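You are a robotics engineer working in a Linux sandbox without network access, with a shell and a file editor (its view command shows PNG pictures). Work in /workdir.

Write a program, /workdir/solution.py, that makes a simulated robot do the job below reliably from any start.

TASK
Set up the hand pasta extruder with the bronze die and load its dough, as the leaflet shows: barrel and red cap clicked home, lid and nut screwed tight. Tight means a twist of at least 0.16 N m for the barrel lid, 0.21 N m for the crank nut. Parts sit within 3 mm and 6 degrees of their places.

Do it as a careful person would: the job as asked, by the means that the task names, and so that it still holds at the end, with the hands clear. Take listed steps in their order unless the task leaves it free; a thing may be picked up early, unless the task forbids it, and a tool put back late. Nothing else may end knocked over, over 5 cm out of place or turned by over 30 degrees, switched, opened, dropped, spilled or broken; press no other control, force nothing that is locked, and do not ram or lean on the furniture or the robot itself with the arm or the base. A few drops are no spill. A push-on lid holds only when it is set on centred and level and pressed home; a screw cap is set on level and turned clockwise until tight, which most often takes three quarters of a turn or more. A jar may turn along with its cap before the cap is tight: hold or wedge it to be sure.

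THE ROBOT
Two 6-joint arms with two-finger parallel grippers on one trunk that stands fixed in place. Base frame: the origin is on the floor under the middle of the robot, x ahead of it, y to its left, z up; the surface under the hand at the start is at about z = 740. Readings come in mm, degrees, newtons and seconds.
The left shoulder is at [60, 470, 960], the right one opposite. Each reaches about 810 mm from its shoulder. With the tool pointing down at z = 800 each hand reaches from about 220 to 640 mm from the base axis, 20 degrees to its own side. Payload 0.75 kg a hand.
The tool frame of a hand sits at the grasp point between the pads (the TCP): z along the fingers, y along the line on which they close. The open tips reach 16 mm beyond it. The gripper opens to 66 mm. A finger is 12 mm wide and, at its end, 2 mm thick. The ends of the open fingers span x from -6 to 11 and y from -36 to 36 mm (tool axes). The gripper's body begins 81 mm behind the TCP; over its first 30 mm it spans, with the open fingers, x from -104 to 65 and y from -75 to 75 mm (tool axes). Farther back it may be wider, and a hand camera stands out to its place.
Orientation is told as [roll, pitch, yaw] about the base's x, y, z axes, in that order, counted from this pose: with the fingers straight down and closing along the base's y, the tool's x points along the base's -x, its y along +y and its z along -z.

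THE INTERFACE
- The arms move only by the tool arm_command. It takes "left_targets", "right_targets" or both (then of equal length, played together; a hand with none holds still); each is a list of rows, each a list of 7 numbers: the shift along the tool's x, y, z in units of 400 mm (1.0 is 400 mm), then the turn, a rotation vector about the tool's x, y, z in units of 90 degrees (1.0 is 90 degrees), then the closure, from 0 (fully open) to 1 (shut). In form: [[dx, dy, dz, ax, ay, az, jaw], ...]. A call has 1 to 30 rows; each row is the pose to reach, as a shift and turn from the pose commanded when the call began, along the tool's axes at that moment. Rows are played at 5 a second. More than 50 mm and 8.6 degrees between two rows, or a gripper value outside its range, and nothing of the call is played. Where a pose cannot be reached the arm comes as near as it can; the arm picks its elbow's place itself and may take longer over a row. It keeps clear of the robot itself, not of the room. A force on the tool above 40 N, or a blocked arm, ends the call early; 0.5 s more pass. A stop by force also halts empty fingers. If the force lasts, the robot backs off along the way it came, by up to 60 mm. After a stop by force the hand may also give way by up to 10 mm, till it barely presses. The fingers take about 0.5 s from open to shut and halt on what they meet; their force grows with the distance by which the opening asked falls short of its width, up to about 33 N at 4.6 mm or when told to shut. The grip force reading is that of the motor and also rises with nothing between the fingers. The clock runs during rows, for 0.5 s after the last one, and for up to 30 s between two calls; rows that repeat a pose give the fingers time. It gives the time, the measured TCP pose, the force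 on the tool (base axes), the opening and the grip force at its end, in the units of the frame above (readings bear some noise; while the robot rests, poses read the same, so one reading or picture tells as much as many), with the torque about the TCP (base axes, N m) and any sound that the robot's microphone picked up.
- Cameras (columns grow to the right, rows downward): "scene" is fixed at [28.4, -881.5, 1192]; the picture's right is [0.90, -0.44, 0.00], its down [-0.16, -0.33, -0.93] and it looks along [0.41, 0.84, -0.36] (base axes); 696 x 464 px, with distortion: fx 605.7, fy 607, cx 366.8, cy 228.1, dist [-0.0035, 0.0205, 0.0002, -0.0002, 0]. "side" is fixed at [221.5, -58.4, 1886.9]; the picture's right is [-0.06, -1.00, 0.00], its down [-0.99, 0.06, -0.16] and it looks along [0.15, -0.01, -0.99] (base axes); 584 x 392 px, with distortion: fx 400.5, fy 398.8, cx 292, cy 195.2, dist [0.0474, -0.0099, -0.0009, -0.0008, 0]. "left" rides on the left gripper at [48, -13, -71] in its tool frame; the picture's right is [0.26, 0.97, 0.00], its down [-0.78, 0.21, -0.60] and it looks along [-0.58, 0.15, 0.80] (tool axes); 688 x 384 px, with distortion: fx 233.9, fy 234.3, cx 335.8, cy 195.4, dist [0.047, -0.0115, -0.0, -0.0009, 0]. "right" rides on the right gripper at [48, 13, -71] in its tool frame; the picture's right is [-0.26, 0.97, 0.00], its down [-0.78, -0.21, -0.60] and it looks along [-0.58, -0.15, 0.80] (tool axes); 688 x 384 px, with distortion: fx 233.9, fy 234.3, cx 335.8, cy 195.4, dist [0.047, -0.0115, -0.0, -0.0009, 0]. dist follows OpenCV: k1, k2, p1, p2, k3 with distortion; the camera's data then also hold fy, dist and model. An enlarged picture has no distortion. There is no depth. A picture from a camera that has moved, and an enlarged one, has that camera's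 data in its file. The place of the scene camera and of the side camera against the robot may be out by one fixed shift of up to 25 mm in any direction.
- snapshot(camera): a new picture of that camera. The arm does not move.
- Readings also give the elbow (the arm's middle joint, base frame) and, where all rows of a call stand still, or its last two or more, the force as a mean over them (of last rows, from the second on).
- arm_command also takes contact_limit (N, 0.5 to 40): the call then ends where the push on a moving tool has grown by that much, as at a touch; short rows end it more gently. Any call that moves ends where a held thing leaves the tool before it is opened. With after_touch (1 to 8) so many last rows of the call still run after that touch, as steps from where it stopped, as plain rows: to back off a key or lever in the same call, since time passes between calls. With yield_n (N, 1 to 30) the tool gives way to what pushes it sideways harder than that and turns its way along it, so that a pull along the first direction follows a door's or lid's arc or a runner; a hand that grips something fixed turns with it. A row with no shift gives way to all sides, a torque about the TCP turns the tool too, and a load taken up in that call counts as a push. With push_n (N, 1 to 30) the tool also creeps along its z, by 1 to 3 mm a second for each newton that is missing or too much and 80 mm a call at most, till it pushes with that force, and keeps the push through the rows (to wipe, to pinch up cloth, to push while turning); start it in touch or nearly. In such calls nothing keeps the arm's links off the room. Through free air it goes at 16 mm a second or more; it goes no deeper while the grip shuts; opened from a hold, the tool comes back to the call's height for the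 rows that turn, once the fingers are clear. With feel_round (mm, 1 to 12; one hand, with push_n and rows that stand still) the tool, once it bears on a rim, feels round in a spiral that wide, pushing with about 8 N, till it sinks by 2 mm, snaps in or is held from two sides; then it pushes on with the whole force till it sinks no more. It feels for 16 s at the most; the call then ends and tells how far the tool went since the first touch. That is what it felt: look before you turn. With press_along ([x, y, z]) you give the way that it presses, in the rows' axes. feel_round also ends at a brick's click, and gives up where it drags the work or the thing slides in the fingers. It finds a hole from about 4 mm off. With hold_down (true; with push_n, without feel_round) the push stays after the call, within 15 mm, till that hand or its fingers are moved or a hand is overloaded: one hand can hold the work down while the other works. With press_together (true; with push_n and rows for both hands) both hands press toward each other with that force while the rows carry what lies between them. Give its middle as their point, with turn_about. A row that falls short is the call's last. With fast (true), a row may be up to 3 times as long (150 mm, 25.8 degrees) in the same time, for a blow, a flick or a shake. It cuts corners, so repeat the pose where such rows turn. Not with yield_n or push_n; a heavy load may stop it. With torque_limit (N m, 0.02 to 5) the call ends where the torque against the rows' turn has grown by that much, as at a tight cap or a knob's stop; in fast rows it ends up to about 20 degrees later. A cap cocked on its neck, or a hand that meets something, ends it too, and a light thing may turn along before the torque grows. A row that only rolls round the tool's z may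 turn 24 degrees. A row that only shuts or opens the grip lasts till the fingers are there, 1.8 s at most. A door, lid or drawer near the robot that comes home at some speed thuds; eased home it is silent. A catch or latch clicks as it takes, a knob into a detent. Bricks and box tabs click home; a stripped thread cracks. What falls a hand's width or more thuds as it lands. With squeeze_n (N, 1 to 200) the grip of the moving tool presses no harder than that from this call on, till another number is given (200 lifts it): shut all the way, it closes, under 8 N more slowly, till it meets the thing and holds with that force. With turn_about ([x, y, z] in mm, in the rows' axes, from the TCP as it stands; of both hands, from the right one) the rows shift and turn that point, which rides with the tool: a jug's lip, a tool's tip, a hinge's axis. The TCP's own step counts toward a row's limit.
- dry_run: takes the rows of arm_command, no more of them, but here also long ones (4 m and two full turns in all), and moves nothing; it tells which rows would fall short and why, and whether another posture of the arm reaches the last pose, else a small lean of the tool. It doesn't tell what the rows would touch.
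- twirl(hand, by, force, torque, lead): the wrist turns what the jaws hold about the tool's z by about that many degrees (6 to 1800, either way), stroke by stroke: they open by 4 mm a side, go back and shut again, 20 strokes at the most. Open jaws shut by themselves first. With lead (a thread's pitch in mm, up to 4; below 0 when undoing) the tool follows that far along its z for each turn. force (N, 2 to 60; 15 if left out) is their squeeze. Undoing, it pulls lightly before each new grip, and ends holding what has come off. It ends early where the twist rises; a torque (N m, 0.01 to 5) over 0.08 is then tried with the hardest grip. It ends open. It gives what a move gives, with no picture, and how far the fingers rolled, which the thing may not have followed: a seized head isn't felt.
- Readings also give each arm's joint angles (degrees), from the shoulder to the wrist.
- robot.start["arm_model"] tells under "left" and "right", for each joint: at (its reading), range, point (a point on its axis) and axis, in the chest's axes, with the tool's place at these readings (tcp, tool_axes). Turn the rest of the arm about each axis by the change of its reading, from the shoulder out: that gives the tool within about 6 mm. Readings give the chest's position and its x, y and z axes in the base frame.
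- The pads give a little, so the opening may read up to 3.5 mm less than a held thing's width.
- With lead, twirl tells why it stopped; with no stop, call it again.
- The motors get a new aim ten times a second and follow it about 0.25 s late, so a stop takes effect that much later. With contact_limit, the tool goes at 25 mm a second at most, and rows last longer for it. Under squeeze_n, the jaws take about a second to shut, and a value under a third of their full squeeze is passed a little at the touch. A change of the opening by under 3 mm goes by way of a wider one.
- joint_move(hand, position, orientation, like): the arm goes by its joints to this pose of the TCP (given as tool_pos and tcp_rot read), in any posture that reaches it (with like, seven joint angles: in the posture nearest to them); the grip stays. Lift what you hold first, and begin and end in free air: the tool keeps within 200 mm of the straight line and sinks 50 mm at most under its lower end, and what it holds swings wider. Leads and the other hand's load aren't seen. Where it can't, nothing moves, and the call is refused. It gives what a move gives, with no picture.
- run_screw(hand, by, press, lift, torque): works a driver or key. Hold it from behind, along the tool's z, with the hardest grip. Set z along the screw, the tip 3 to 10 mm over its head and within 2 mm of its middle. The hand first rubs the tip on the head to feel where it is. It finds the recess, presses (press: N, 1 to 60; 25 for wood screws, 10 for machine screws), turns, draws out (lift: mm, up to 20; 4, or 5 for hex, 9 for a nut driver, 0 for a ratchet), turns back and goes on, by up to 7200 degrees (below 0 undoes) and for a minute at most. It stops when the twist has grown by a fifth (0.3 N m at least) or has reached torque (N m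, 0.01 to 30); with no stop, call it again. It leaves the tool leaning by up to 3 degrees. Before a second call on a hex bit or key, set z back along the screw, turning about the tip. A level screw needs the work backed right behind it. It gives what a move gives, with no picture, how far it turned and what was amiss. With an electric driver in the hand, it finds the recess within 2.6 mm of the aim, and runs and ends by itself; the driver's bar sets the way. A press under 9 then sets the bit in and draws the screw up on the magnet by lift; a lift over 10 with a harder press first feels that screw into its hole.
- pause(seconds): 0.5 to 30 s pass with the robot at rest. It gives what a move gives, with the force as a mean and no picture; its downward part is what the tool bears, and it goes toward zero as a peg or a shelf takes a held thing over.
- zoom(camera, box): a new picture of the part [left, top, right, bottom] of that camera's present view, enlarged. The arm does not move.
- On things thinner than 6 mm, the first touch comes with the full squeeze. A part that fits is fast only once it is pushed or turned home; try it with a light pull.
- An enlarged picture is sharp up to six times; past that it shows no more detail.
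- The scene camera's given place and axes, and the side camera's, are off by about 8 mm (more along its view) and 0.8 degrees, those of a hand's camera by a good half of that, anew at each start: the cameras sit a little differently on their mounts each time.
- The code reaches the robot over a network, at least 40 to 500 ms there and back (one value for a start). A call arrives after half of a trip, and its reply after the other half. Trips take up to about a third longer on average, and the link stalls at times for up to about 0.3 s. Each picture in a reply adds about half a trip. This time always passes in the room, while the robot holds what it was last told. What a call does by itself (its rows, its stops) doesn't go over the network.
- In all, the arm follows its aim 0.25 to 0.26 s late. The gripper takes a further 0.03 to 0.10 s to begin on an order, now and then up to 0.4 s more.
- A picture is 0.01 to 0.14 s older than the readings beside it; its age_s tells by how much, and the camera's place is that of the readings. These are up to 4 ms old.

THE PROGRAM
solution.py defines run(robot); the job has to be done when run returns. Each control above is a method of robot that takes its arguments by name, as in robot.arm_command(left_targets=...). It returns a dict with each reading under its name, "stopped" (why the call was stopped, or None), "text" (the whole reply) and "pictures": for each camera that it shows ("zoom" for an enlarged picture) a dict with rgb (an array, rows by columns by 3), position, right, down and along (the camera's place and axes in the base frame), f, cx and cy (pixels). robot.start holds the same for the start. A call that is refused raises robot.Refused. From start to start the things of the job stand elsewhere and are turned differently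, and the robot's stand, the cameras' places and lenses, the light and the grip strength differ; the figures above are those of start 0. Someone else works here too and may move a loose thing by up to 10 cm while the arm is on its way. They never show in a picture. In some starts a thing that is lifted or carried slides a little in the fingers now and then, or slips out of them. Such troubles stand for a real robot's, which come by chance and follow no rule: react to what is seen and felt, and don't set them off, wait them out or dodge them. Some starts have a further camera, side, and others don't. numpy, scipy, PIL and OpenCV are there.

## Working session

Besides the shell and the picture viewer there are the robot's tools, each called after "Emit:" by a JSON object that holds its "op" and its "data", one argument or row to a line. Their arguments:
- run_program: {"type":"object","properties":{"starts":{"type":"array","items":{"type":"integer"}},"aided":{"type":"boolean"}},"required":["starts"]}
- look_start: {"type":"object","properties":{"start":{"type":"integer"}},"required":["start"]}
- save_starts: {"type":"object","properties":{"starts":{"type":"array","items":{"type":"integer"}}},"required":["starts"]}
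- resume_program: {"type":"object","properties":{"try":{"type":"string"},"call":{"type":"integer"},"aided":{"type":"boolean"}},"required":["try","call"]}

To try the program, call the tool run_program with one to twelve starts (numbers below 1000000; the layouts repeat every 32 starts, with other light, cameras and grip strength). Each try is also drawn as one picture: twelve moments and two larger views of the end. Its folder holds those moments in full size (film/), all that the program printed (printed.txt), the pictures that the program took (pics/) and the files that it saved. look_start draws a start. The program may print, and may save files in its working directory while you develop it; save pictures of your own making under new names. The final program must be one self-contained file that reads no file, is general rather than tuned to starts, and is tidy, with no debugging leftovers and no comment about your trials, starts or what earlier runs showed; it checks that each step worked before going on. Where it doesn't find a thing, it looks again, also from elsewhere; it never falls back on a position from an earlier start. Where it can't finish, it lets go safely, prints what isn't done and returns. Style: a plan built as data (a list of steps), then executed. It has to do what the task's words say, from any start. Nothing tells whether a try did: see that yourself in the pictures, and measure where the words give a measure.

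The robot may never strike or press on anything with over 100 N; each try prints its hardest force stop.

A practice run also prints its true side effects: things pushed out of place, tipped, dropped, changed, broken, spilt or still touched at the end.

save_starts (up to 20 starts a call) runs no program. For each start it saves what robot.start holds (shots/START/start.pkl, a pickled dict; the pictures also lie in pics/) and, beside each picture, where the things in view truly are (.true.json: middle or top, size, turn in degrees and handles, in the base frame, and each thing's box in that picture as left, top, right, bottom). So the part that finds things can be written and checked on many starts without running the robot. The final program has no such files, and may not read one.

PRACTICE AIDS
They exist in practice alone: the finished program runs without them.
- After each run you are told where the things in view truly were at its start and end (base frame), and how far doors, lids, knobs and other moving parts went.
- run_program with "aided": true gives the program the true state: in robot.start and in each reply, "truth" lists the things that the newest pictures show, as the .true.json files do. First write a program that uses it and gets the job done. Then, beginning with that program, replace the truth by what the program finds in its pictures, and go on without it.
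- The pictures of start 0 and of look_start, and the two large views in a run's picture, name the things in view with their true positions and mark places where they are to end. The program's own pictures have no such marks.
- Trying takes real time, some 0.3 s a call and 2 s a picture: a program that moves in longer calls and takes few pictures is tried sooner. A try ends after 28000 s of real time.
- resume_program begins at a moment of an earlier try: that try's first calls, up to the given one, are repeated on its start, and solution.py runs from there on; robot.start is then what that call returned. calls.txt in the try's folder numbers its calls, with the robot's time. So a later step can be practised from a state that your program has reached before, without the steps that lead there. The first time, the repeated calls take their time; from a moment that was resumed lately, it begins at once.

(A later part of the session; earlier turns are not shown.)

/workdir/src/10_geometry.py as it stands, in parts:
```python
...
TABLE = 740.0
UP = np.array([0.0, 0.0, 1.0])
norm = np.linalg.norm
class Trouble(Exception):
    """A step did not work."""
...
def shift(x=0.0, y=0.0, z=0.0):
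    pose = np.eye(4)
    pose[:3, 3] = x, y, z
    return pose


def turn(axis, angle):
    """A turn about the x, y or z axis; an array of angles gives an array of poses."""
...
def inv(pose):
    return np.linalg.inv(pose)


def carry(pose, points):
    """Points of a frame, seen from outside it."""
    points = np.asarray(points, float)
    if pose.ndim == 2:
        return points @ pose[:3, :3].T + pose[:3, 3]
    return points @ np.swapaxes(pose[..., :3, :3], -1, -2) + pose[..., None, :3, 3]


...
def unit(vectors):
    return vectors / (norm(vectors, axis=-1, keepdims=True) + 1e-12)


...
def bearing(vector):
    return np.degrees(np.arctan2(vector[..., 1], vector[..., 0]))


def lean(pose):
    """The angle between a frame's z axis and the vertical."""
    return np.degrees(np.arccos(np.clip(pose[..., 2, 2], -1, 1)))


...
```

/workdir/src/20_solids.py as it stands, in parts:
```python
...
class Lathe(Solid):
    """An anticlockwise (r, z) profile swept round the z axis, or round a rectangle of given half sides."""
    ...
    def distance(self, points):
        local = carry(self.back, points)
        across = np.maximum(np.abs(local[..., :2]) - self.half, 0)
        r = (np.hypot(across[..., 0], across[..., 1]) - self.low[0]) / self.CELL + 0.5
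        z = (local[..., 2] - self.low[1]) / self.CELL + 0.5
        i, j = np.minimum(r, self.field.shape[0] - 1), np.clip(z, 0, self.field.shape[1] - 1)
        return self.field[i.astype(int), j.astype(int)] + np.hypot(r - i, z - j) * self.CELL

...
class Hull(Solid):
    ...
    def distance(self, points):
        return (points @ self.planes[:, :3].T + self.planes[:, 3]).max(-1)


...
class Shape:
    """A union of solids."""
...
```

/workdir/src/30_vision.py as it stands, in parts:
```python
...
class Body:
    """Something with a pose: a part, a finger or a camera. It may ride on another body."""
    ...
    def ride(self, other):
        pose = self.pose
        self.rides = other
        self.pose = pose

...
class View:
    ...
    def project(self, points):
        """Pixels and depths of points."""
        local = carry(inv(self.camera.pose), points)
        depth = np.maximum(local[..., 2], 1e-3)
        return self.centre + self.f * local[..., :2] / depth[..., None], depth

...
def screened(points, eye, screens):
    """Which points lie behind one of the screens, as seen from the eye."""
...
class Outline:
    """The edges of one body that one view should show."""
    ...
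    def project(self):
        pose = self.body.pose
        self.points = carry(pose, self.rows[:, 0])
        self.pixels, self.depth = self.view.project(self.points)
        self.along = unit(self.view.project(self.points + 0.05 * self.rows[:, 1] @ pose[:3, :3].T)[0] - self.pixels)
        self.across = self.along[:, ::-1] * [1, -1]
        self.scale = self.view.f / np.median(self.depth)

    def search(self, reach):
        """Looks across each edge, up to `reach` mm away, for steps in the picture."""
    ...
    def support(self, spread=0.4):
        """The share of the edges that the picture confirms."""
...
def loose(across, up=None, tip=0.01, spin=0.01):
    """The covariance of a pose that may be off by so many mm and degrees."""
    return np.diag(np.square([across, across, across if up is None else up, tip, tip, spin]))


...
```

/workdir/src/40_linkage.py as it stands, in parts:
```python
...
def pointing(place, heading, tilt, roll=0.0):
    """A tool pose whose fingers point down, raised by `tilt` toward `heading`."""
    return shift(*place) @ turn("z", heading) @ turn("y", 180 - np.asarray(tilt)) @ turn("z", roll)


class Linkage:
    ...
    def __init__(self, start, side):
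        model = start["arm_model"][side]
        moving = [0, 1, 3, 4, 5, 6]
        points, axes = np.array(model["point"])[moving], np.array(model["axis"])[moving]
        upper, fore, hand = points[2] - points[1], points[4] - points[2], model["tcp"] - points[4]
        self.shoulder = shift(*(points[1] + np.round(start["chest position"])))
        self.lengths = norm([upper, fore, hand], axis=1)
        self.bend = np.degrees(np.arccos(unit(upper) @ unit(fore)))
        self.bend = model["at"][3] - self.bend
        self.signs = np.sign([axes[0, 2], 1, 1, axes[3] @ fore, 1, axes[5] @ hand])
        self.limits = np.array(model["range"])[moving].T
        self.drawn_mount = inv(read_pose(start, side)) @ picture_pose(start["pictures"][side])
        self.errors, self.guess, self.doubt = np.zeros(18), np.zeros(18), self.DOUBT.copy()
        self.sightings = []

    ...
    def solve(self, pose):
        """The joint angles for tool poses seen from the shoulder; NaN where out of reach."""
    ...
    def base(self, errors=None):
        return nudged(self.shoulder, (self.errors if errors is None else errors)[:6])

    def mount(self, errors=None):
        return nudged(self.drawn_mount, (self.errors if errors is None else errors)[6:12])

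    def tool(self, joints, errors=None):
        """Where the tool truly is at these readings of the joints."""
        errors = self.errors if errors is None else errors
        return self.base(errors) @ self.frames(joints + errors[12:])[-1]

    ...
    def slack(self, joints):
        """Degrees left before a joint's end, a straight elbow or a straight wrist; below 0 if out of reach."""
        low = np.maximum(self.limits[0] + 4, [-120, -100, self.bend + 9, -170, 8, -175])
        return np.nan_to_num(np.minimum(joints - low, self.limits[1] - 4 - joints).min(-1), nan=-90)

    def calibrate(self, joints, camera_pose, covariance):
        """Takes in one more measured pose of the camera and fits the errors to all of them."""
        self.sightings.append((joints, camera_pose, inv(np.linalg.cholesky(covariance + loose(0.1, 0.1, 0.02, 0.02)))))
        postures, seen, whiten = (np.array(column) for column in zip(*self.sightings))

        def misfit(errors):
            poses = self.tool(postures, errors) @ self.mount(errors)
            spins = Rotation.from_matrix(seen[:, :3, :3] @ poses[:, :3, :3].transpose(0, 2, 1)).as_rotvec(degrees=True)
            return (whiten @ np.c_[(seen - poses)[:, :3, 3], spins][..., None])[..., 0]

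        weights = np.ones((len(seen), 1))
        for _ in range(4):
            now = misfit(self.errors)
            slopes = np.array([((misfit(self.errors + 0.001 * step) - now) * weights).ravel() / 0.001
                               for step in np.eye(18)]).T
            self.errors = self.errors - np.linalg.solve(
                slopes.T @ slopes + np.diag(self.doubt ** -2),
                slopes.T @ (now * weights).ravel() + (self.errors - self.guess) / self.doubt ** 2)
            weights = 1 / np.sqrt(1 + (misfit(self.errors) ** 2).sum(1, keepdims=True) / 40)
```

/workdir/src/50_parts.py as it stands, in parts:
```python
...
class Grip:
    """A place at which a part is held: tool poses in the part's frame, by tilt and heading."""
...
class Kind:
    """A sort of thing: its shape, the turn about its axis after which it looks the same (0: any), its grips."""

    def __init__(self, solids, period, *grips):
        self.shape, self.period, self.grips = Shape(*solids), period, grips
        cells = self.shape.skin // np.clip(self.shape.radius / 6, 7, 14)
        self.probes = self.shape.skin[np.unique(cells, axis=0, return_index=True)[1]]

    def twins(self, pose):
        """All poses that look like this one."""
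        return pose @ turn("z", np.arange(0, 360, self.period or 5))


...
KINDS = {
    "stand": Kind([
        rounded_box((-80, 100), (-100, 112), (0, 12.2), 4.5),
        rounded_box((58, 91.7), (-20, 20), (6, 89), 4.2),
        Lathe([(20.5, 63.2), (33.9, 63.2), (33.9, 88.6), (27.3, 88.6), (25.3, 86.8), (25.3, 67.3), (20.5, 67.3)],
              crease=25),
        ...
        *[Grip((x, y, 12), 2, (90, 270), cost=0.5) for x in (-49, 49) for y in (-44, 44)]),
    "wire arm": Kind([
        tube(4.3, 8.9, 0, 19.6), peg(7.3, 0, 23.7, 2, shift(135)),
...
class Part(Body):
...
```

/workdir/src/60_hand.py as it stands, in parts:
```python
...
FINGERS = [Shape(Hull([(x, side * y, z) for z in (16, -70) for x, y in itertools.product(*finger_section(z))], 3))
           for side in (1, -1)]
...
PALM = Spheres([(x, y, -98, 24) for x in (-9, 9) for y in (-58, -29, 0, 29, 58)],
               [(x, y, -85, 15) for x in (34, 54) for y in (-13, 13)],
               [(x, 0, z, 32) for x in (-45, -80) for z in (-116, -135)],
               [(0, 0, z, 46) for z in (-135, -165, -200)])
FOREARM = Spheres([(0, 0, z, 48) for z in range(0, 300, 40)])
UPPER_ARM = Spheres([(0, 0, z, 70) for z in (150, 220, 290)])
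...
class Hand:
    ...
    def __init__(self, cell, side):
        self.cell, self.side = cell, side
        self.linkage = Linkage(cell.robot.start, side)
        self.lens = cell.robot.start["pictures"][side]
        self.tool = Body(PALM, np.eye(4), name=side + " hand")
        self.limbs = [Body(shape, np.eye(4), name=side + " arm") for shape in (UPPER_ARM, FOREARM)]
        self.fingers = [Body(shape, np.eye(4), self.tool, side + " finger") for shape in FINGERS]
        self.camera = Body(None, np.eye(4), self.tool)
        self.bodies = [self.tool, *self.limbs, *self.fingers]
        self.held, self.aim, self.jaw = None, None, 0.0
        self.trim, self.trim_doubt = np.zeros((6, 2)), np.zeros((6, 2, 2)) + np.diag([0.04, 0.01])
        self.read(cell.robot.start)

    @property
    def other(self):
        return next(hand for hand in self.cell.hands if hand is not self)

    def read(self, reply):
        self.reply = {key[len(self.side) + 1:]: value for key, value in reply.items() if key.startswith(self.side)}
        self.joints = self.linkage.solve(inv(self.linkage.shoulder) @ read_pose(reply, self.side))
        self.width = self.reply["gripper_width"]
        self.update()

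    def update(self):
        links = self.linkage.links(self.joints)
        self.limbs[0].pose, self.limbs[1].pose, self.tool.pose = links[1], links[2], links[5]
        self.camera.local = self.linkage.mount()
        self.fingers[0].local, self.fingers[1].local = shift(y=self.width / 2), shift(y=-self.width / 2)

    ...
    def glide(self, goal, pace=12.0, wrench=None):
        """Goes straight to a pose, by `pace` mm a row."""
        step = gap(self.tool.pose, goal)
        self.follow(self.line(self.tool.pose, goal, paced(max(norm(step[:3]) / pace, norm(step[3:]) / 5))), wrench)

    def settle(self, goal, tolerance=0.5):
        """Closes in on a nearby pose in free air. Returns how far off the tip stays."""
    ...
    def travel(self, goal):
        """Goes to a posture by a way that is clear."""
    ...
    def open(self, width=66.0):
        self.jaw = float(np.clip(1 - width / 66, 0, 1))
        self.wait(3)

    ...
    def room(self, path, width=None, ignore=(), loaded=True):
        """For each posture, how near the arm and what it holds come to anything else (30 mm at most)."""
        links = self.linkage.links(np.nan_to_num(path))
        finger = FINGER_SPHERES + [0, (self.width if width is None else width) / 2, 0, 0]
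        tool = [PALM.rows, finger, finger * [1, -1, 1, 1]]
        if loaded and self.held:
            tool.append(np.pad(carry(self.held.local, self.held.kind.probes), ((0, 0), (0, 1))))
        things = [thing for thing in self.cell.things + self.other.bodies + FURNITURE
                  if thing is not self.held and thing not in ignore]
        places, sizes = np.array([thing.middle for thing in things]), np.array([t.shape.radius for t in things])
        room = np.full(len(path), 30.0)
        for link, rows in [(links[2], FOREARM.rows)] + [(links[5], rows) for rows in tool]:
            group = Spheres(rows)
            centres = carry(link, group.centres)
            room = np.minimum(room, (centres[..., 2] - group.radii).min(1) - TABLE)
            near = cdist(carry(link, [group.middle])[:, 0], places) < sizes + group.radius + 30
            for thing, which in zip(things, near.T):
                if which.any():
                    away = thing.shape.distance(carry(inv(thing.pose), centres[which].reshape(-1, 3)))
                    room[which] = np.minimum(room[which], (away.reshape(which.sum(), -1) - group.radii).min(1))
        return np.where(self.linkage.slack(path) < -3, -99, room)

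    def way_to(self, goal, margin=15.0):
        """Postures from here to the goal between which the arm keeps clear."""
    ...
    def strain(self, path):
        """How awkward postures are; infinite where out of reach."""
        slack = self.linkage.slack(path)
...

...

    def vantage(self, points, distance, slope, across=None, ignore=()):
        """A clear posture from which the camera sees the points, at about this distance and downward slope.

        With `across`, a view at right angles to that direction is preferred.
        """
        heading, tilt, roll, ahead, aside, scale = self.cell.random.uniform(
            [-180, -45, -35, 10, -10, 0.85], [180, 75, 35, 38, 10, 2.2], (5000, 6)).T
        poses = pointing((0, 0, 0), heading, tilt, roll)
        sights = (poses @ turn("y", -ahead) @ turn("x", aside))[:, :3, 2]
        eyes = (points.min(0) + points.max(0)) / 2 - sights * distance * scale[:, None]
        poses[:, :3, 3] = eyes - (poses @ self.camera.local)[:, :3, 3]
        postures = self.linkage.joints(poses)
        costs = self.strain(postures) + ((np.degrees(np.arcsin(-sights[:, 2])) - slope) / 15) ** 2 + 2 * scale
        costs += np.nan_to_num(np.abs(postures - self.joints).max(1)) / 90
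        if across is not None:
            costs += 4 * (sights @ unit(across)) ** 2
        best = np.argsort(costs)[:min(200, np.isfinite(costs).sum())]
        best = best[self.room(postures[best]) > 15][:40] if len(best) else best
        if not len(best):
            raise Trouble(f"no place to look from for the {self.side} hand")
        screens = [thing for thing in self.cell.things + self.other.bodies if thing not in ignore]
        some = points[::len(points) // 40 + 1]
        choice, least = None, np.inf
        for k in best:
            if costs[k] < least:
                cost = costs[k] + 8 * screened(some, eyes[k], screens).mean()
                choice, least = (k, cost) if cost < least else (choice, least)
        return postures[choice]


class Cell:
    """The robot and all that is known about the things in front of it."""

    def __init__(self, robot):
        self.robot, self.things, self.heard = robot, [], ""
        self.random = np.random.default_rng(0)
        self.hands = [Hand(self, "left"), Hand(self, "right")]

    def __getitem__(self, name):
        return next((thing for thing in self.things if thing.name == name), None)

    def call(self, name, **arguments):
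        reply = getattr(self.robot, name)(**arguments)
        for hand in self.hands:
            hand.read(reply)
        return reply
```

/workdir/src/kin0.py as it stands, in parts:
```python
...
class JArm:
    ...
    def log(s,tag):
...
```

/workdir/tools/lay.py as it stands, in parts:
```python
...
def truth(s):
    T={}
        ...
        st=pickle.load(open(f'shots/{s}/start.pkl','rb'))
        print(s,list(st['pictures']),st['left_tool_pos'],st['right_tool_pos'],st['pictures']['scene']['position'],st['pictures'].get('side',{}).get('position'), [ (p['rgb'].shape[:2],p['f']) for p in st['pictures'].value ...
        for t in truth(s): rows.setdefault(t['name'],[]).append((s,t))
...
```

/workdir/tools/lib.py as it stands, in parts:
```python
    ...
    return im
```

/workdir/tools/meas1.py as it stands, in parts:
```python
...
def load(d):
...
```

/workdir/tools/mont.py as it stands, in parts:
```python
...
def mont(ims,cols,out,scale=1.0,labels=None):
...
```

```bash
cd /workdir; python3 - <<'E'
s=open('src/50_parts.py').read()
s=s.replace('''    """A sort of thing: its shape, the turn about its axis after which it looks the same (0: any), its grips."""

    def __init__(self, solids, period, *grips):
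        self.shape, self.period, self.grips = Shape(*solids), period, grips''','''    """A sort of thing. `period` is the turn about its axis after which it looks the same; 0 if it is round."""

    def __init__(self, colour, solids, period, *grips):
        self.colour, self.shape, self.period, self.grips = colour, Shape(*solids), period, grips''')
for n,c in dict(stand='slate',pan='plain',die='bronze',cap='red',barrel='pale',funnel='pale',auger='plain',lid='pale',crank='plain',nut='black',ball='yellow',pusher='pale',board='floury',block='beech',leaflet='plain',**{'wire arm':'plain'}).items():
    s=s.replace(f'"{n}": Kind([',f'"{n}": Kind("{c}", [')
s=s.replace('''    "die": Kind("bronze", [
        Lathe([(0, 0), (24.3, 0), (24.3, 7), (6.4, 7), (6.4, 20.6), (5.4, 21.6), (0, 21.6)])], 0,
        Grip((0, 0, 16), 12.8, past=5, play=4)),''','''    "die": Kind("bronze", [DIE], 0, Grip((0, 0, 16), 12.8, past=5, play=4)),
    "steel die": Kind("plain", [DIE], 0),''').replace("BOW = [","DIE = Lathe([(0, 0), (24.3, 0), (24.3, 7), (6.4, 7), (6.4, 20.6), (5.4, 21.6), (0, 21.6)])\nBOW = [")
open('src/50_parts.py','w').write(s)
E
cat > src/55_search.py <<'E'
# ---------------------------------------------------------------- searching by colour

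# Ranges of lightness, warmth and greenness (logarithmic), counted from those of the table's wood.
COLOURS = {
    "plain": ((-1.5, 3), (-1.4, -0.28), (-0.15, 0.1)),
    "pale": ((0.1, 3), (-1.4, -0.33), (-0.15, 0.1)),
    "black": ((-3, -0.05), (-1.4, -0.28), (-0.15, 0.1)),
    "slate": ((-0.8, 0.9), (-1.4, -0.48), (-0.15, 0.1)),
    "red": ((-1.5, 1), (0, 2), (-2, -0.22)),
    "yellow": ((0.1, 2), (-0.25, 0.32), (0.09, 0.4)),
    "bronze": ((-1, 0.9), (0.22, 1.2), (0.05, 0.4)),
    "beech": ((0.25, 1.3), (-0.2, 0.2), (-0.02, 0.09)),
    "floury": ((0.3, 2), (-0.7, 0.2), (-0.1, 0.1)),
}
LEVELS = np.array([2, 7, 13, 20, 30, 42, 56, 72, 90, 110, 135, 160.0])


class Palette:
    """Which pixels of a view have which colour. Those that show the robot are left out."""

    def __init__(self, view):
        self.view = view
        columns, rows = (np.arange(4, n, 8) for n in view.size)
        rays = view.rays(np.stack(np.meshgrid(columns, rows), -1)).reshape(-1, 3)
        ends = view.eye + rays * ((view.eye[2] - TABLE) / np.maximum(-rays[:, 2:], 0.1))
        robot = [screen for screen in view.screens if not isinstance(screen, Part)]
        free = np.uint8(~screened(ends, view.eye, robot)).reshape(len(rows), -1)
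        free = cv2.erode(free, np.ones((3, 3), np.uint8))
        self.free = cv2.resize(free * 255, tuple(view.size), interpolation=cv2.INTER_NEAREST)
        shades = np.log(cv2.GaussianBlur(view.rgb.astype(np.float32), (0, 0), 0.7) + 8)
        shades = shades @ np.float32([[0.3, 1, -0.5], [0.55, 0, 1], [0.15, -1, -0.5]])
        wood = shades[np.ix_(rows, columns)].reshape(-1, 3)
        wood = wood[(free.ravel() > 0) & (np.abs(wood[:, 1] - 0.55) < 0.3) & on_table(ends)]
        wood = np.median(wood, 0) if len(wood) > 20 else np.array([4.4, 0.47, 0.02])
        self.masks = {name: np.packbits(cv2.inRange(shades, *(np.array(ranges).T + wood)) & self.free)
                      for name, ranges in COLOURS.items()}

    def mask(self, colour):
        return np.unpackbits(self.masks[colour], count=self.free.size).reshape(self.free.shape) * np.uint8(255)

    def levels(self, colour, corner, cell, size):
        """For each cell of a grid and each height: whether it has the colour, and whether it is seen at all."""
        lens = np.array([[self.view.f, 0, self.view.centre[0]], [0, self.view.f, self.view.centre[1]], [0, 0, 1]])
        picture = np.dstack([self.mask(colour), self.free])
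        layers = []
        for z in LEVELS:
            plane = [[cell, 0, corner[0]], [0, cell, corner[1]], [0, 0, TABLE + z], [0, 0, 1]]
            mapping = lens @ inv(self.view.camera.pose)[:3] @ plane
            ahead = np.add.outer(np.arange(size[1]) * mapping[2, 1], np.arange(size[0]) * mapping[2, 0]) > -mapping[2, 2]
            layers.append(cv2.warpPerspective(picture, mapping, size, flags=cv2.WARP_INVERSE_MAP) * ahead[..., None])
        return np.array(layers, np.uint16)


def on_table(points):
    return (np.abs(points[..., :2] - WORK_MIDDLE) < WORK_HALF).all(-1)


def places(kind, rest, palettes, middle=WORK_MIDDLE, half=WORK_HALF, count=4):
    """Likely (score, pose) of a thing that rests on the table in a given way, best first."""
    cell = 5.0 if kind.shape.radius > 95 else 2.5
    rest = shift(*-carry(rest, kind.shape.middle)[:2]) @ rest
    pad = int((kind.shape.radius + 6 * cell) / cell)
    size = np.int32(2 * np.ones(2) * half / cell) + 1
    corner = np.asarray(middle)[:2] - half
    hits = sum(palette.levels(kind.colour, corner - pad * cell, cell, tuple(size + 2 * pad)) for palette in palettes)
    votes = np.int16(100 * (hits[..., 0] + np.float32(20)) / (hits[..., 1] + np.float32(100)))

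    random = np.random.default_rng(0)
    inside = random.permutation(kind.shape.skin)[:60]
    around = random.choice(kind.shape.skin, 900) + 3 * cell * unit(random.normal(size=(900, 3)) * [1, 1, 0]) @ rest[:3, :3]
    around = around[kind.shape.distance(around) > 2 * cell][:40]
    points, signs = carry(rest, np.r_[inside, around]), [1] * len(inside) + [-1] * len(around)
    layers = np.abs(points[:, 2:] - LEVELS).argmin(1)
    period = 360 if lean(rest) > 1 else kind.period
    yaws = np.arange(0, period or 1, 6 if kind.shape.radius > 60 else 12)
    best, which = np.zeros(size[::-1], np.int16), np.zeros(size[::-1], np.int16)
    for yaw in yaws:
        total = np.zeros_like(best)
        for (i, j), k, sign in zip(np.int32(carry(turn("z", yaw), points)[:, :2] / cell + pad + 0.5), layers, signs):
            (np.add if sign > 0 else np.subtract)(total, votes[k, j:j + size[1], i:i + size[0]], total)
        which[total > best] = yaw
        best = np.maximum(best, total)
    found = []
    for _ in range(count):
        j, i = np.unravel_index(best.argmax(), best.shape)
        found.append((best[j, i] / 100 / len(inside),
                      shift(*(corner + cell * np.array([i, j])), TABLE) @ turn("z", float(which[j, i])) @ rest))
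        cv2.circle(best, (int(i), int(j)), int(min(kind.shape.radius, 30) / cell), 0, -1)
    return found
E
sed -i 's/^UP = np.array/WORK_MIDDLE, WORK_HALF = np.array([530.0, 0.0]), np.array([330.0, 680.0])\nUP = np.array/' src/10_geometry.py
cat >> tools/lib.py <<'E'
TN={'small floured pan':'pan','swing wire arm':'wire arm','bronze rigatoni die':'die','hopper funnel':'funnel','feed auger':'auger','extruder crank':'crank','firm dough ball':'ball','loop pusher':'pusher','post cap':'cap','extruder barrel':'barrel','barrel lid':'lid','crank nut':'nut','steel spaghetti die':'steel die','extruder stand':'stand','dough board':'board','drying block':'block'}
def undist(p):
    K=np.array([[p['f'],0,p['cx']],[0,p['fy'],p['cy']],[0,0,1]]); K2=K.copy(); K2[1,1]=p['f']
    return dict(p,rgb=cv2.undistort(p['rgb'],K,np.array(p['dist']),None,K2))
class Still:
    def __init__(s,n): s.start=pickle.load(open(f'/workdir/shots/{n}/start.pkl','rb'))
    def zoom(s,camera,box): return {'pictures':{'zoom':undist(s.start['pictures'][camera])}}
E
cat > /tmp/a.py <<'E'
exec(open('/workdir/tools/lib.py').read()); from lay import truth
print({t['name'] for s in range(20) for t in truth(s)})
for s in range(20):
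    c=Cell(Still(s)); t0=time.time(); P=[Palette(h.zoom()) for h in c.hands]; t1=time.time()
    r=places(KINDS['stand'],np.eye(4),P,half=(250,300),count=1)
    print(s,[t['centre'][:2] for t in truth(s) if 'stand' in t['name']],[(round(a,2),p[:2,3]+[10,6],round(bearing(p[:,0]))) for a,p in r],round(t1-t0,2),round(time.time()-t1,2))
E
python3 /tmp/a.py | sed 's/np.float64//g;s/array//g'
```

```text
{'extruder barrel', 'barrel lid', 'dough board', 'bronze rigatoni die', 'steel spaghetti die', 'hopper funnel', 'extruder crank', 'feed auger', 'firm dough ball', 'crank nut', 'loop pusher', 'extruder stand', 'drying block', 'post cap', 'small floured pan', 'swing wire arm'}
0 [[481.0, 6.0]] [((0.44), ([ 777.23, -127.55]), -132)] 0.03 0.04
1 [[481.0, 6.0]] [((0.39), ([484.32,  33.01]), -174)] 0.03 0.04
2 [[481.0, 106.0]] [((0.42), ([796.7 , -34.45]), -156)] 0.03 0.03
3 [[481.0, -44.0]] [((0.45), ([515.57, -34.08]), 174)] 0.03 0.04
4 [[531.0, 6.0]] [((0.4), ([ 695.57, -209.08]), 174)] 0.03 0.04
5 [[481.0, 6.0]] [((0.5), ([479.43,   6.08]), -6)] 0.02 0.04
6 [[481.0, 6.0]] [((0.47), ([484.43,   6.08]), -6)] 0.03 0.04
7 [[531.0, 6.0]] [((0.41), ([561.36, -31.38]), 162)] 0.03 0.03
8 [[581.0, -44.0]] [((0.41), ([751.58, -40.15]), 42)] 0.03 0.03
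9 [[481.0, -44.0]] [((0.39), ([774.43, -83.92]), -6)] 0.03 0.03
10 [[531.0, -44.0]] [((0.46), ([ 801.66, -238.8 ]), 150)] 0.03 0.04
11 [[581.0, 56.0]] [((0.43), ([573.42,  57.15]), -138)] 0.03 0.04
12 [[481.0, -44.0]] [((0.47), ([498.59, -32.42]), -114)] 0.03 0.04
13 [[481.0, 56.0]] [((0.44), ([484.56,  31.73]), -144)] 0.03 0.04
14 [[481.0, 56.0]] [((0.38), ([ 747.66, -105.2 ]), -162)] 0.03 0.03
15 [] [((0.37), ([739.32, -31.99]), -174)] 0.03 0.03
16 [[581.0, 56.0]] [((0.51), ([575.08,  56.57]), -96)] 0.03 0.04
17 [[481.0, 6.0]] [((0.53), ([506.,   1.]), 90)] 0.03 0.04
18 [[531.0, -44.0]] [((0.55), ([560., -43.]), 180)] 0.03 0.04
19 [[481.0, 56.0]] [((0.48), ([494.32,  68.01]), -174)] 0.03 0.03
```

```bash
cd /workdir; python3 - <<'E'
s=open('src/55_search.py').read()
a=s.index("    inside = random.permutation"); b=s.index("    layers = np.abs")
s=s[:a]+'''    skin = carry(rest, random.permutation(kind.shape.skin)[:2500])
    around = random.choice(skin, 900) + 3 * cell * unit(random.normal(size=(900, 3)) * [1, 1, 0])
    inside, around = skin[:50], np.resize(around[cdist(around[:, :2], skin[:, :2]).min(1) > 2 * cell], (50, 3))
    points, signs = np.r_[inside, around], [1] * len(inside) + [-1] * len(around)
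'''+s[b:]
s=s.replace('"slate": ((-0.8, 0.9)','"slate": ((-0.8, 0.65)')
open('src/55_search.py','w').write(s)
E
python3 /tmp/a.py | sed 's/np.float64//g;s/array//g' | tail -20
```

```text
0 [[481.0, 6.0]] [((0.3), ([ 653.3 , -103.55]), 24)] 0.03 0.06
1 [[481.0, 6.0]] [((0.28), ([ 573.42, -150.41]), -24)] 0.03 0.04
2 [[481.0, 106.0]] [((0.3), ([518.42, -20.41]), -24)] 0.02 0.04
3 [[481.0, -44.0]] [((0.26), ([ 756.7 , -139.45]), -156)] 0.02 0.04
4 [[531.0, 6.0]] [((0.27), ([ 741.03, -195.21]), 168)] 0.02 0.04
5 [[481.0, 6.0]] [((0.28), ([675.08, -18.43]), -96)] 0.02 0.04
6 [[481.0, 6.0]] [((0.33), ([471.66,  41.2 ]), 150)] 0.03 0.04
7 [[531.0, 6.0]] [((0.26), ([675.44, -44.73]), 36)] 0.02 0.04
8 [[581.0, -44.0]] [((0.26), ([548.59, -62.42]), -114)] 0.02 0.04
9 [[481.0, -44.0]] [((0.28), ([ 648.42, -142.85]), -138)] 0.02 0.04
10 [[531.0, -44.0]] [((0.36), ([ 736.58, -202.59]), 156)] 0.03 0.04
11 [[581.0, 56.0]] [((0.29), ([789.32, 103.01]), -174)] 0.02 0.04
12 [[481.0, -44.0]] [((0.34), ([470.73,  -8.56]), 126)] 0.02 0.04
13 [[481.0, 56.0]] [((0.29), ([459.56,  16.73]), -144)] 0.03 0.04
14 [[481.0, 56.0]] [((0.35), ([ 707.66, -115.2 ]), -162)] 0.02 0.04
15 [] [((0.31), ([603.64, -21.62]), -18)] 0.03 0.04
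16 [[581.0, 56.0]] [((0.35), ([601.58,  77.41]), 156)] 0.03 0.04
17 [[481.0, 6.0]] [((0.29), ([447.23, -17.55]), -132)] 0.02 0.04
18 [[531.0, -44.0]] [((0.32), ([511.15, -22.42]), 132)] 0.02 0.05
19 [[481.0, 56.0]] [((0.28), ([460.73,  76.44]), 126)] 0.02 0.04
```

```bash
cd /workdir; cat > /tmp/b.py <<'E'
exec(open('/workdir/tools/lib.py').read()); ims=[]
for s in (1,7,8):
    c=Cell(Still(s))
    for h in c.hands:
        p=Palette(h.zoom()); im=p.view.rgb[:,:,::-1].copy(); im[...,2]|=p.mask('slate')//2+p.mask('slate')//4; im[p.free==0,1]=120; ims.append(im)
mont(ims,3,'view/a.png',.7)
E
python3 /tmp/b.py
```

```text
(no output)
```

View /workdir/view/a.png

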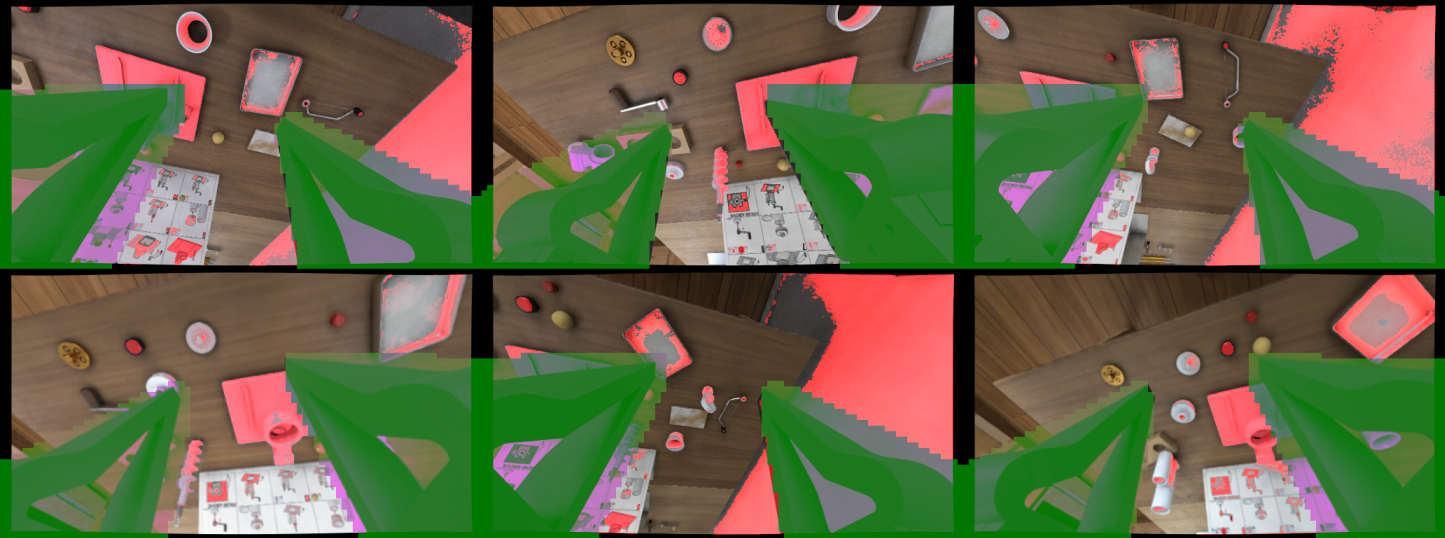

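```bash
cd /workdir; python3 - <<'E'
s=open('src/40_linkage.py').read()
s=s.replace("self.errors, self.guess, self.doubt = np.zeros(18), np.zeros(18), self.DOUBT.copy()\n        self.sightings = []","self.errors, self.doubt, self.sightings = np.zeros(18), self.DOUBT.copy(), []")
s=s.replace("(self.errors - self.guess) / self.doubt ** 2","self.errors / self.doubt ** 2")
s=s.replace('''0.02, 0.02)))))
        postures''','''0.02, 0.02)))))
        self.refit()

    def recentre(self, correction):
        """Moves all that was measured by a correction that brings the shoulder near its drawn place."""
        self.sightings = [(joints, correction @ pose, whiten) for joints, pose, whiten in self.sightings]
        self.errors[:6] = gap(self.shoulder, correction @ self.base())
        self.doubt[[0, 1, 5]] = 6, 6, 0.7
        self.refit()

    def refit(self):
        postures''')
open('src/40_linkage.py','w').write(s)
s=open('src/60_hand.py').read()
s=s.replace(".min(1) - TABLE)",".min(1) - self.cell.floor)").replace('''        self.robot, self.things, self.heard = robot, [], ""
''','''        self.robot, self.things = robot, []
        self.floor = TABLE + 210    # the hands stay above the tallest part until all parts are found
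''')
open('src/60_hand.py','w').write(s)
E
cat > src/70_finding.py <<'E'
# ---------------------------------------------------------------- finding things

OVERLOOKS = [((300, 140, 1080), (-12, 8, 28, 44)), ((420, 400, 1060), (30, 10, -10, -30))]
PARKING = (290, 500, 1090)


def own_side(hand, place):
    return np.multiply(place, [1, 1 if hand.side == "left" else -1, 1])


def park(hand):
    posture = hand.linkage.joints(pointing(own_side(hand, PARKING), 0, 10))
    if np.abs(posture - hand.joints).max() > 5:
        hand.travel(posture)


def overlook(hand):
    """Wide views of the table from above, each with the posture in which it was taken."""
    shots = []
    for place, tilts in OVERLOOKS:
        for tilt in tilts:
            pose = pointing(own_side(hand, place), 0, tilt)
            hand.travel(hand.linkage.solve(inv(hand.linkage.shoulder) @ pose))
            shots.append((hand.joints, Palette(hand.zoom())))
    return shots


def sight_stand(hand, guess, spins):
    """The stand's pose as this hand sees it, the camera's pose against it, and the covariance of that."""
    stand = Part("stand", "stand", guess)
    view = hand.zoom(stand.points, 20 if len(hand.linkage.sightings) > 2 else 50)
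    view.screens = [screen for screen in view.screens if screen.name != "stand"]
    middle = carry(places(stand.kind, np.eye(4), [Palette(view)], stand.middle, 70, 1)[0][1], stand.shape.middle)
    believed, trials = view.camera.pose, []
    for spin in spins:
        stand.pose = shift(*middle) @ turn("z", bearing(guess[:, 0]) + spin) @ shift(*-stand.shape.middle)
        view.camera.pose = believed
        fit([(view, stand)], {stand: loose(15, 8, 2, 8)}, (16, 10, 6))
        level = shift(*stand.pose[:2, 3], TABLE) @ turn("z", bearing(stand.pose[:, 0]))
        stand.pose, view.camera.pose = level, level @ inv(stand.pose) @ believed
        spread = fit([(view, stand)], {view.camera: loose(30, 30, 5, 5)}, (5, 3, 1.5, 0.8), 600)[view.camera]
        trials.append((Outline(view, stand, 600).support(), stand.pose, view.camera.pose, 4 * spread))
    support, *sighting = max(trials, key=lambda trial: trial[0])
    if support < 0.5:
        raise Trouble("the stand is not made out")
    return sighting


def calibrate(hand, shots):
    """Finds the stand and looks at it from several postures to learn the arm's errors."""
    cell, linkage = hand.cell, hand.linkage
    guesses = [pose for _, pose in places(KINDS["stand"], np.eye(4), [palette for _, palette in shots], count=3)]
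    for attempt in range(16):
        stand = cell["stand"] if linkage.sightings else Part("stand", "stand", guesses[attempt // 2 % 3])
        visited = [joints for joints, _, _ in linkage.sightings]
        hand.travel(hand.vantage(stand.points, 340, 55, ignore=cell.things, unlike=visited))
        try:
            seen, camera, spread = sight_stand(hand, stand.pose, (0,) if visited else range(0, 360, 15))
        except Trouble:
            continue
        if not cell["stand"]:
            cell.things.append(Part("stand", "stand", seen))
        linkage.calibrate(hand.joints, cell["stand"].pose @ inv(seen) @ camera, spread)
        hand.update()
        if len(linkage.sightings) == 7:
            return
    raise Trouble("the stand is not found")


def get_bearings(cell):
    """Surveys the table and calibrates both arms. Returns the survey's palettes."""
    shots = {}
    for hand in cell.hands:
        park(hand.other)
        shots[hand] = overlook(hand)
        calibrate(hand, shots[hand])
    left, right = (hand.linkage.base()[:2, 3] for hand in cell.hands)
    drawn = np.mean([hand.linkage.shoulder[:2, 3] for hand in cell.hands], 0)
    correction = shift(*drawn) @ turn("z", 90 - bearing(left - right)) @ shift(*-(left + right) / 2)
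    cell["stand"].pose = correction @ cell["stand"].pose
    for hand in cell.hands:
        hand.linkage.recentre(correction)
        hand.update()
        for joints, palette in shots[hand]:
            palette.view.camera.pose = hand.linkage.tool(joints) @ hand.linkage.mount()
    return [palette for hand in cell.hands for _, palette in shots[hand]]
E
python3 - <<'E'
s=open('/workdir/src/50_parts.py').read()
s+='''
    @property
    def points(self):
        return carry(self.pose, self.kind.probes)
'''
open('/workdir/src/50_parts.py','w').write(s)
s=open('/workdir/src/60_hand.py').read()
a=s.index("    def vantage("); b=s.index("class Cell")
s=s[:a]+'''    def vantage(self, points, distance, slope, across=None, unlike=(), ignore=()):
        """A clear posture from which the camera sees the points, at about this distance and downward slope.

        A view at right angles to the direction `across` is preferred, and a posture `unlike` the given ones.
        """
        heading, tilt, roll, ahead, aside, scale = self.cell.random.uniform(
            [-180, -45, -45, 10, -10, 0.85], [180, 75, 45, 38, 10, 2.2], (5000, 6)).T
        poses = pointing((0, 0, 0), heading, tilt, roll)
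        sights = (poses @ turn("y", -ahead) @ turn("x", aside))[:, :3, 2]
        eyes = (points.min(0) + points.max(0)) / 2 - sights * distance * scale[:, None]
        poses[:, :3, 3] = eyes - (poses @ self.camera.local)[:, :3, 3]
        postures = self.linkage.joints(poses)
        costs = self.strain(postures) + ((np.degrees(np.arcsin(-sights[:, 2])) - slope) / 15) ** 2 + 2 * scale
        postures = np.nan_to_num(postures)
        costs += np.abs(postures - self.joints).max(1) / 90
        if across is not None:
            costs += 4 * (sights @ unit(across)) ** 2
        if len(unlike):
            costs += 200 / (cdist(postures, unlike).min(1) + 10)
        best = np.argsort(costs)[:min(200, np.isfinite(costs).sum())]
        best = best[self.room(postures[best]) > 15][:40] if len(best) else best
        if not len(best):
            raise Trouble(f"no place to look from for the {self.side} hand")
        screens = [thing for thing in self.cell.things + self.other.bodies if thing not in ignore]
        some = points[::len(points) // 40 + 1]
        choice, least = None, np.inf
        for k in best:
            if costs[k] < least:
                fingers = [Body(finger.shape, poses[k] @ finger.local) for finger in self.fingers]
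                cost = costs[k] + 8 * screened(some, eyes[k], screens + fingers).mean()
                choice, least = (k, cost) if cost < least else (choice, least)
        return postures[choice]


'''+s[b:]
open('/workdir/src/60_hand.py','w').write(s)
E
cat > tools/build.py <<'E'
import glob,sys
parts=[open(f).read().rstrip('\n') for f in sorted(glob.glob('/workdir/src/[0-9][0-9]_*.py'))]
extra=[open(f).read() if f.endswith('.py') else f for f in sys.argv[1:]]
s='\n\n\n'.join(parts+extra)+'\n'
compile(s,'solution.py','exec'); open('/workdir/solution.py','w').write(s); print(len(s.splitlines()),'lines')
E
mkdir -p dev; cat > dev/base.py <<'E'
# development harness: log, checkpoints, overlays
import pickle, time, os, traceback, re
cv2.setNumThreads(1)
np.set_printoptions(suppress=True, linewidth=220, precision=1)
class Dev: robot=None; n=0; pic=0
def log(*a):
    r=Dev.robot
    with open('log.txt','a') as f: print(f'{r.count:4d} {r.clock:6.1f} {time.process_time():5.1f}',*[f'{x:.2f}' if isinstance(x,float) else x for x in a],file=f)
class Proxy:
    def __init__(s,robot): s._r=robot; s.start=robot.start; s.Refused=robot.Refused; s.count=0; s.clock=0.; s.truth={}; s.note(robot.start); Dev.robot=s
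    def note(s,r):
        for t in r.get('truth') or []:
            n=t['name']
            if n=='firm dough ball':
                b=[k for k in(n,n+'2') if k in s.truth]; d=[norm(np.subtract(s.truth[k]['centre'],t['centre'])) for k in b]
                n=n if not b else n+'2' if len(b)==1 and d[0]>10 else b[int(np.argmin(d))]
            s.truth[n]=t
    def __getattr__(s,name):
        def f(**kw):
            s.count+=1; r=getattr(s._r,name)(**kw); s.clock=r.get('clock',s.clock); s.note(r); s.last=r
            x=[l for l in r['text'].splitlines() if not re.match(r'(left_|right_|chest|clock|truth)',l) and l.strip()]
            k=re.sub(r'[-\d.]+','',' '.join(x))
            if name not in('zoom','snapshot') and (r.get('stopped') or k not in SEEN or re.search('sound|hear|click|thud|crack',k)): SEEN.add(k); log('TEXT',name,' | '.join(x)[:400])
            return r
        return f
SEEN=set()
TN={'small floured pan':'pan','swing wire arm':'wire arm','bronze rigatoni die':'die','hopper funnel':'funnel','feed auger':'auger','extruder crank':'crank','firm dough ball':'ball','firm dough ball2':'ball','loop pusher':'pusher','post cap':'cap','extruder barrel':'barrel','barrel lid':'lid','crank nut':'nut','steel spaghetti die':'steel die','extruder stand':'stand','dough board':'board','drying block':'block'}
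def true(name):
    t=[t for k,t in Dev.robot.truth.items() if TN.get(k)==name]
    return ' '.join(f"TRUE{x['centre']} yaw {x['yaw']} tilt {x['tilt']} z {x['foot_top_z']}" for x in t)
def truepose(t):
    n=TN[t['name']]; s=KINDS[n].shape; R=turn('z',t['yaw']+(90 if n=='stand' else 0))
    if n=='crank' and t['tilt']>45: R=R@turn('x',90)
    T=shift(*t['centre'])@R@shift(*-s.middle)
    T[2,3]=max(740,t['foot_top_z'][0])+(11 if n=='crank' else 0)
    return T
def overlay(view,bodies,k=1,most=900):
    im=cv2.resize(np.ascontiguousarray(view.rgb[:,:,::-1]),None,fx=k,fy=k,interpolation=cv2.INTER_CUBIC)
    for i,b in enumerate(bodies):
        o=Outline(view,b,most)
        if len(o.rows)<1: continue
        o.project()
        for p in (o.pixels+.5)*k-.5: cv2.circle(im,tuple(int(x) for x in np.round(p*16)),14,[(0,255,0),(255,0,255),(0,255,255),(255,255,0),(0,0,255)][i%5],-1,cv2.LINE_AA,4)
    return im
def show(tag,views,bodies):
    Dev.pic+=1; os.makedirs('o',exist_ok=True)
    cv2.imwrite(f'o/{Dev.robot.count:04d}_{tag.replace(" ","")}.jpg',np.hstack([overlay(v,bodies)[:382,:688] for v in views]),[1,88])
def freeze(b): return dict(name=b.name,kind=[k for k,v in KINDS.items() if v is b.kind][0],pose=b.pose,rides=b.rides and b.rides.name,extra={k:v for k,v in vars(b).items() if k not in('name','kind','shape','local','rides','grip')})
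def save(cell,tag):
    os.makedirs('ck',exist_ok=True)
    st=dict(start={**cell.robot.start,'pictures':{h:{**cell.robot.start['pictures'][h],'rgb':np.zeros((384,688,0))} for h in('left','right')}},count=cell.robot.count,truth=cell.robot.truth,things=[freeze(b) for b in cell.things],cell={k:v for k,v in vars(cell).items() if k not in('robot','things','hands')},
      hands=[({k:getattr(h,k) for k in('aim','jaw','trim','trim_doubt','joints','width')},vars(h.linkage),h.held and h.held.name) for h in cell.hands])
    pickle.dump(st,open(f'ck/{cell.robot.count}.pkl','wb')); log('CHECKPOINT',tag)
def load(robot,path):
    st=pickle.load(open(path,'rb')); now=robot.start; robot.start=st['start']; robot.count=st['count']; robot.truth={**st['truth'],**robot.truth}
    cell=Cell(robot); vars(cell).update(st['cell'])
    for t in st['things']: p=Part(t['name'],t['kind'],t['pose']); vars(p).update(t['extra']); cell.things.append(p)
    for h,(a,l,held) in zip(cell.hands,st['hands']):
        vars(h).update(a); vars(h.linkage).update(l); h.update()
        if held: h.held=cell[held]; h.held.ride(h.tool)
        if now and 'left_tool_pos' in now: h.read(now)
    for t in st['things']:
        if t['rides'] and cell[t['rides']]: cell[t['name']].ride(cell[t['rides']])
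    return cell
def viewdata(v): return dict(rgb=v.rgb,f=v.f,cx=v.centre[0],cy=v.centre[1],pose=v.camera.pose,robot=[([PALM,FOREARM,UPPER_ARM,*FINGERS].index(b.shape),b.pose) for b in v.screens if not isinstance(b,Part)])
def run(robot):
    robot=Proxy(robot)
    try: experiment(robot)
    except Exception: log(traceback.format_exc()); print(traceback.format_exc()[-500:])
    log('END')
E
cat > dev/e1.py <<'E'
_ss=sight_stand
def sight_stand(hand,guess,spins):
    try: r=_ss(hand,guess,spins)
    except Trouble: log('no stand'); raise
    st=hand.cell['stand']
    log(hand.side,hand.joints,'seen',r[0][:2,3],bearing(r[0][:,0]),'guess',guess[:2,3],bearing(guess[:,0]),'surprise',st and np.round(gap(hand.camera.pose,st.pose@inv(r[0])@r[1]),2).tolist()); return r
def experiment(robot):
    cell=Cell(robot); P=get_bearings(cell); log('stand',cell['stand'].pose[:3,3],bearing(cell['stand'].pose[:,0]),true('stand'))
    for h in cell.hands: log(h.linkage.errors,np.round(h.trim,2).tolist())
    park(cell.hands[1]); save(cell,'bearings')
    V=[]
    h=cell.hands[0]
    for p in(pointing((420,200,1000),-130,20),pointing((330,0,1050),-100,10)):
        h.travel(h.linkage.joints(p)); V.append(viewdata(h.zoom()))
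    pickle.dump(([viewdata(p.view) for p in P],robot.truth,cell['stand'].pose,V),open('survey.pkl','wb'))
    for k in range(5):
        p=pointing((440+10*k,100,1020),-40,35); h.travel(h.linkage.joints(shift(z=40)@p)); h.glide(p); e=gap(h.tool.pose,p); n=robot.count; m=h.settle(p,.4); log('glide',e,'settle',robot.count-n,gap(h.tool.pose,p))
        for i in range(3): p=shift(z=-4)@h.tool.pose; h.glide(p,3); log('   down',gap(h.tool.pose,p))
E
python3 tools/build.py dev/base.py dev/e1.py; cat > /tmp/a.py <<'E'
exec(open('/workdir/tools/lib.py').read())
c=Cell(Still(0))
for h in c.hands:
  for place,tilts in OVERLOOKS+[(PARKING,(10,))]:
    for t in tilts: q=h.linkage.joints(pointing(own_side(h,place),0,t)); t0=time.time(); print(q,h.linkage.slack(q),h.room(q[None]),len(h.way_to(q)),round(time.time()-t0,3))
  t0=time.time(); print(h.vantage(Part('s','stand',shift(571,50,740)).points,340,55),time.time()-t0); break
E
python3 /tmp/a.py
```

```text
1342 lines
[-49.53  15.33  66.67  -9.45 105.64 -51.48] 16.357043905340376 [30.] 2 0.003
[-57.26   6.59  78.33   6.72  90.72 -56.92] 31.275664626546927 [30.] 2 0.003
[-66.1    0.29  90.36  25.98  78.45 -68.92] 43.547782758724864 [30.] 2 0.003
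[-72.94  -2.24  99.61  44.02  72.88 -82.78] 47.05623333406203 [30.] 2 0.003
[-15.06 -16.64 112.67   9.11  55.17 -18.35] 47.165861664270686 [30.] 2 0.004
[-12.14  -5.04  96.46   2.13  78.81 -12.38] 43.19048674538048 [30.] 2 0.003
[-10.06   8.06  80.42  -1.77 101.36 -10.26] 20.638070462451054 [30.] 2 0.004
[ -8.65  21.57  65.42  -5.13 122.63 -10.28] -0.6262038851474614 [30.] 2 0.003
[  8.73 -30.29 113.09  -1.51  87.32   8.67] 34.68041016742377 [30.] 2 0.004
[-36.9   28.45  61.72   0.38  71.86 -21.63] 0.012084245681762695
```

```bash
cd /workdir; sed -i 's/(30, 10, -10, -30)/(30, 12, -7, -26)/' src/70_finding.py; python3 tools/build.py dev/base.py dev/e1.py
```

```text
1342 lines
```

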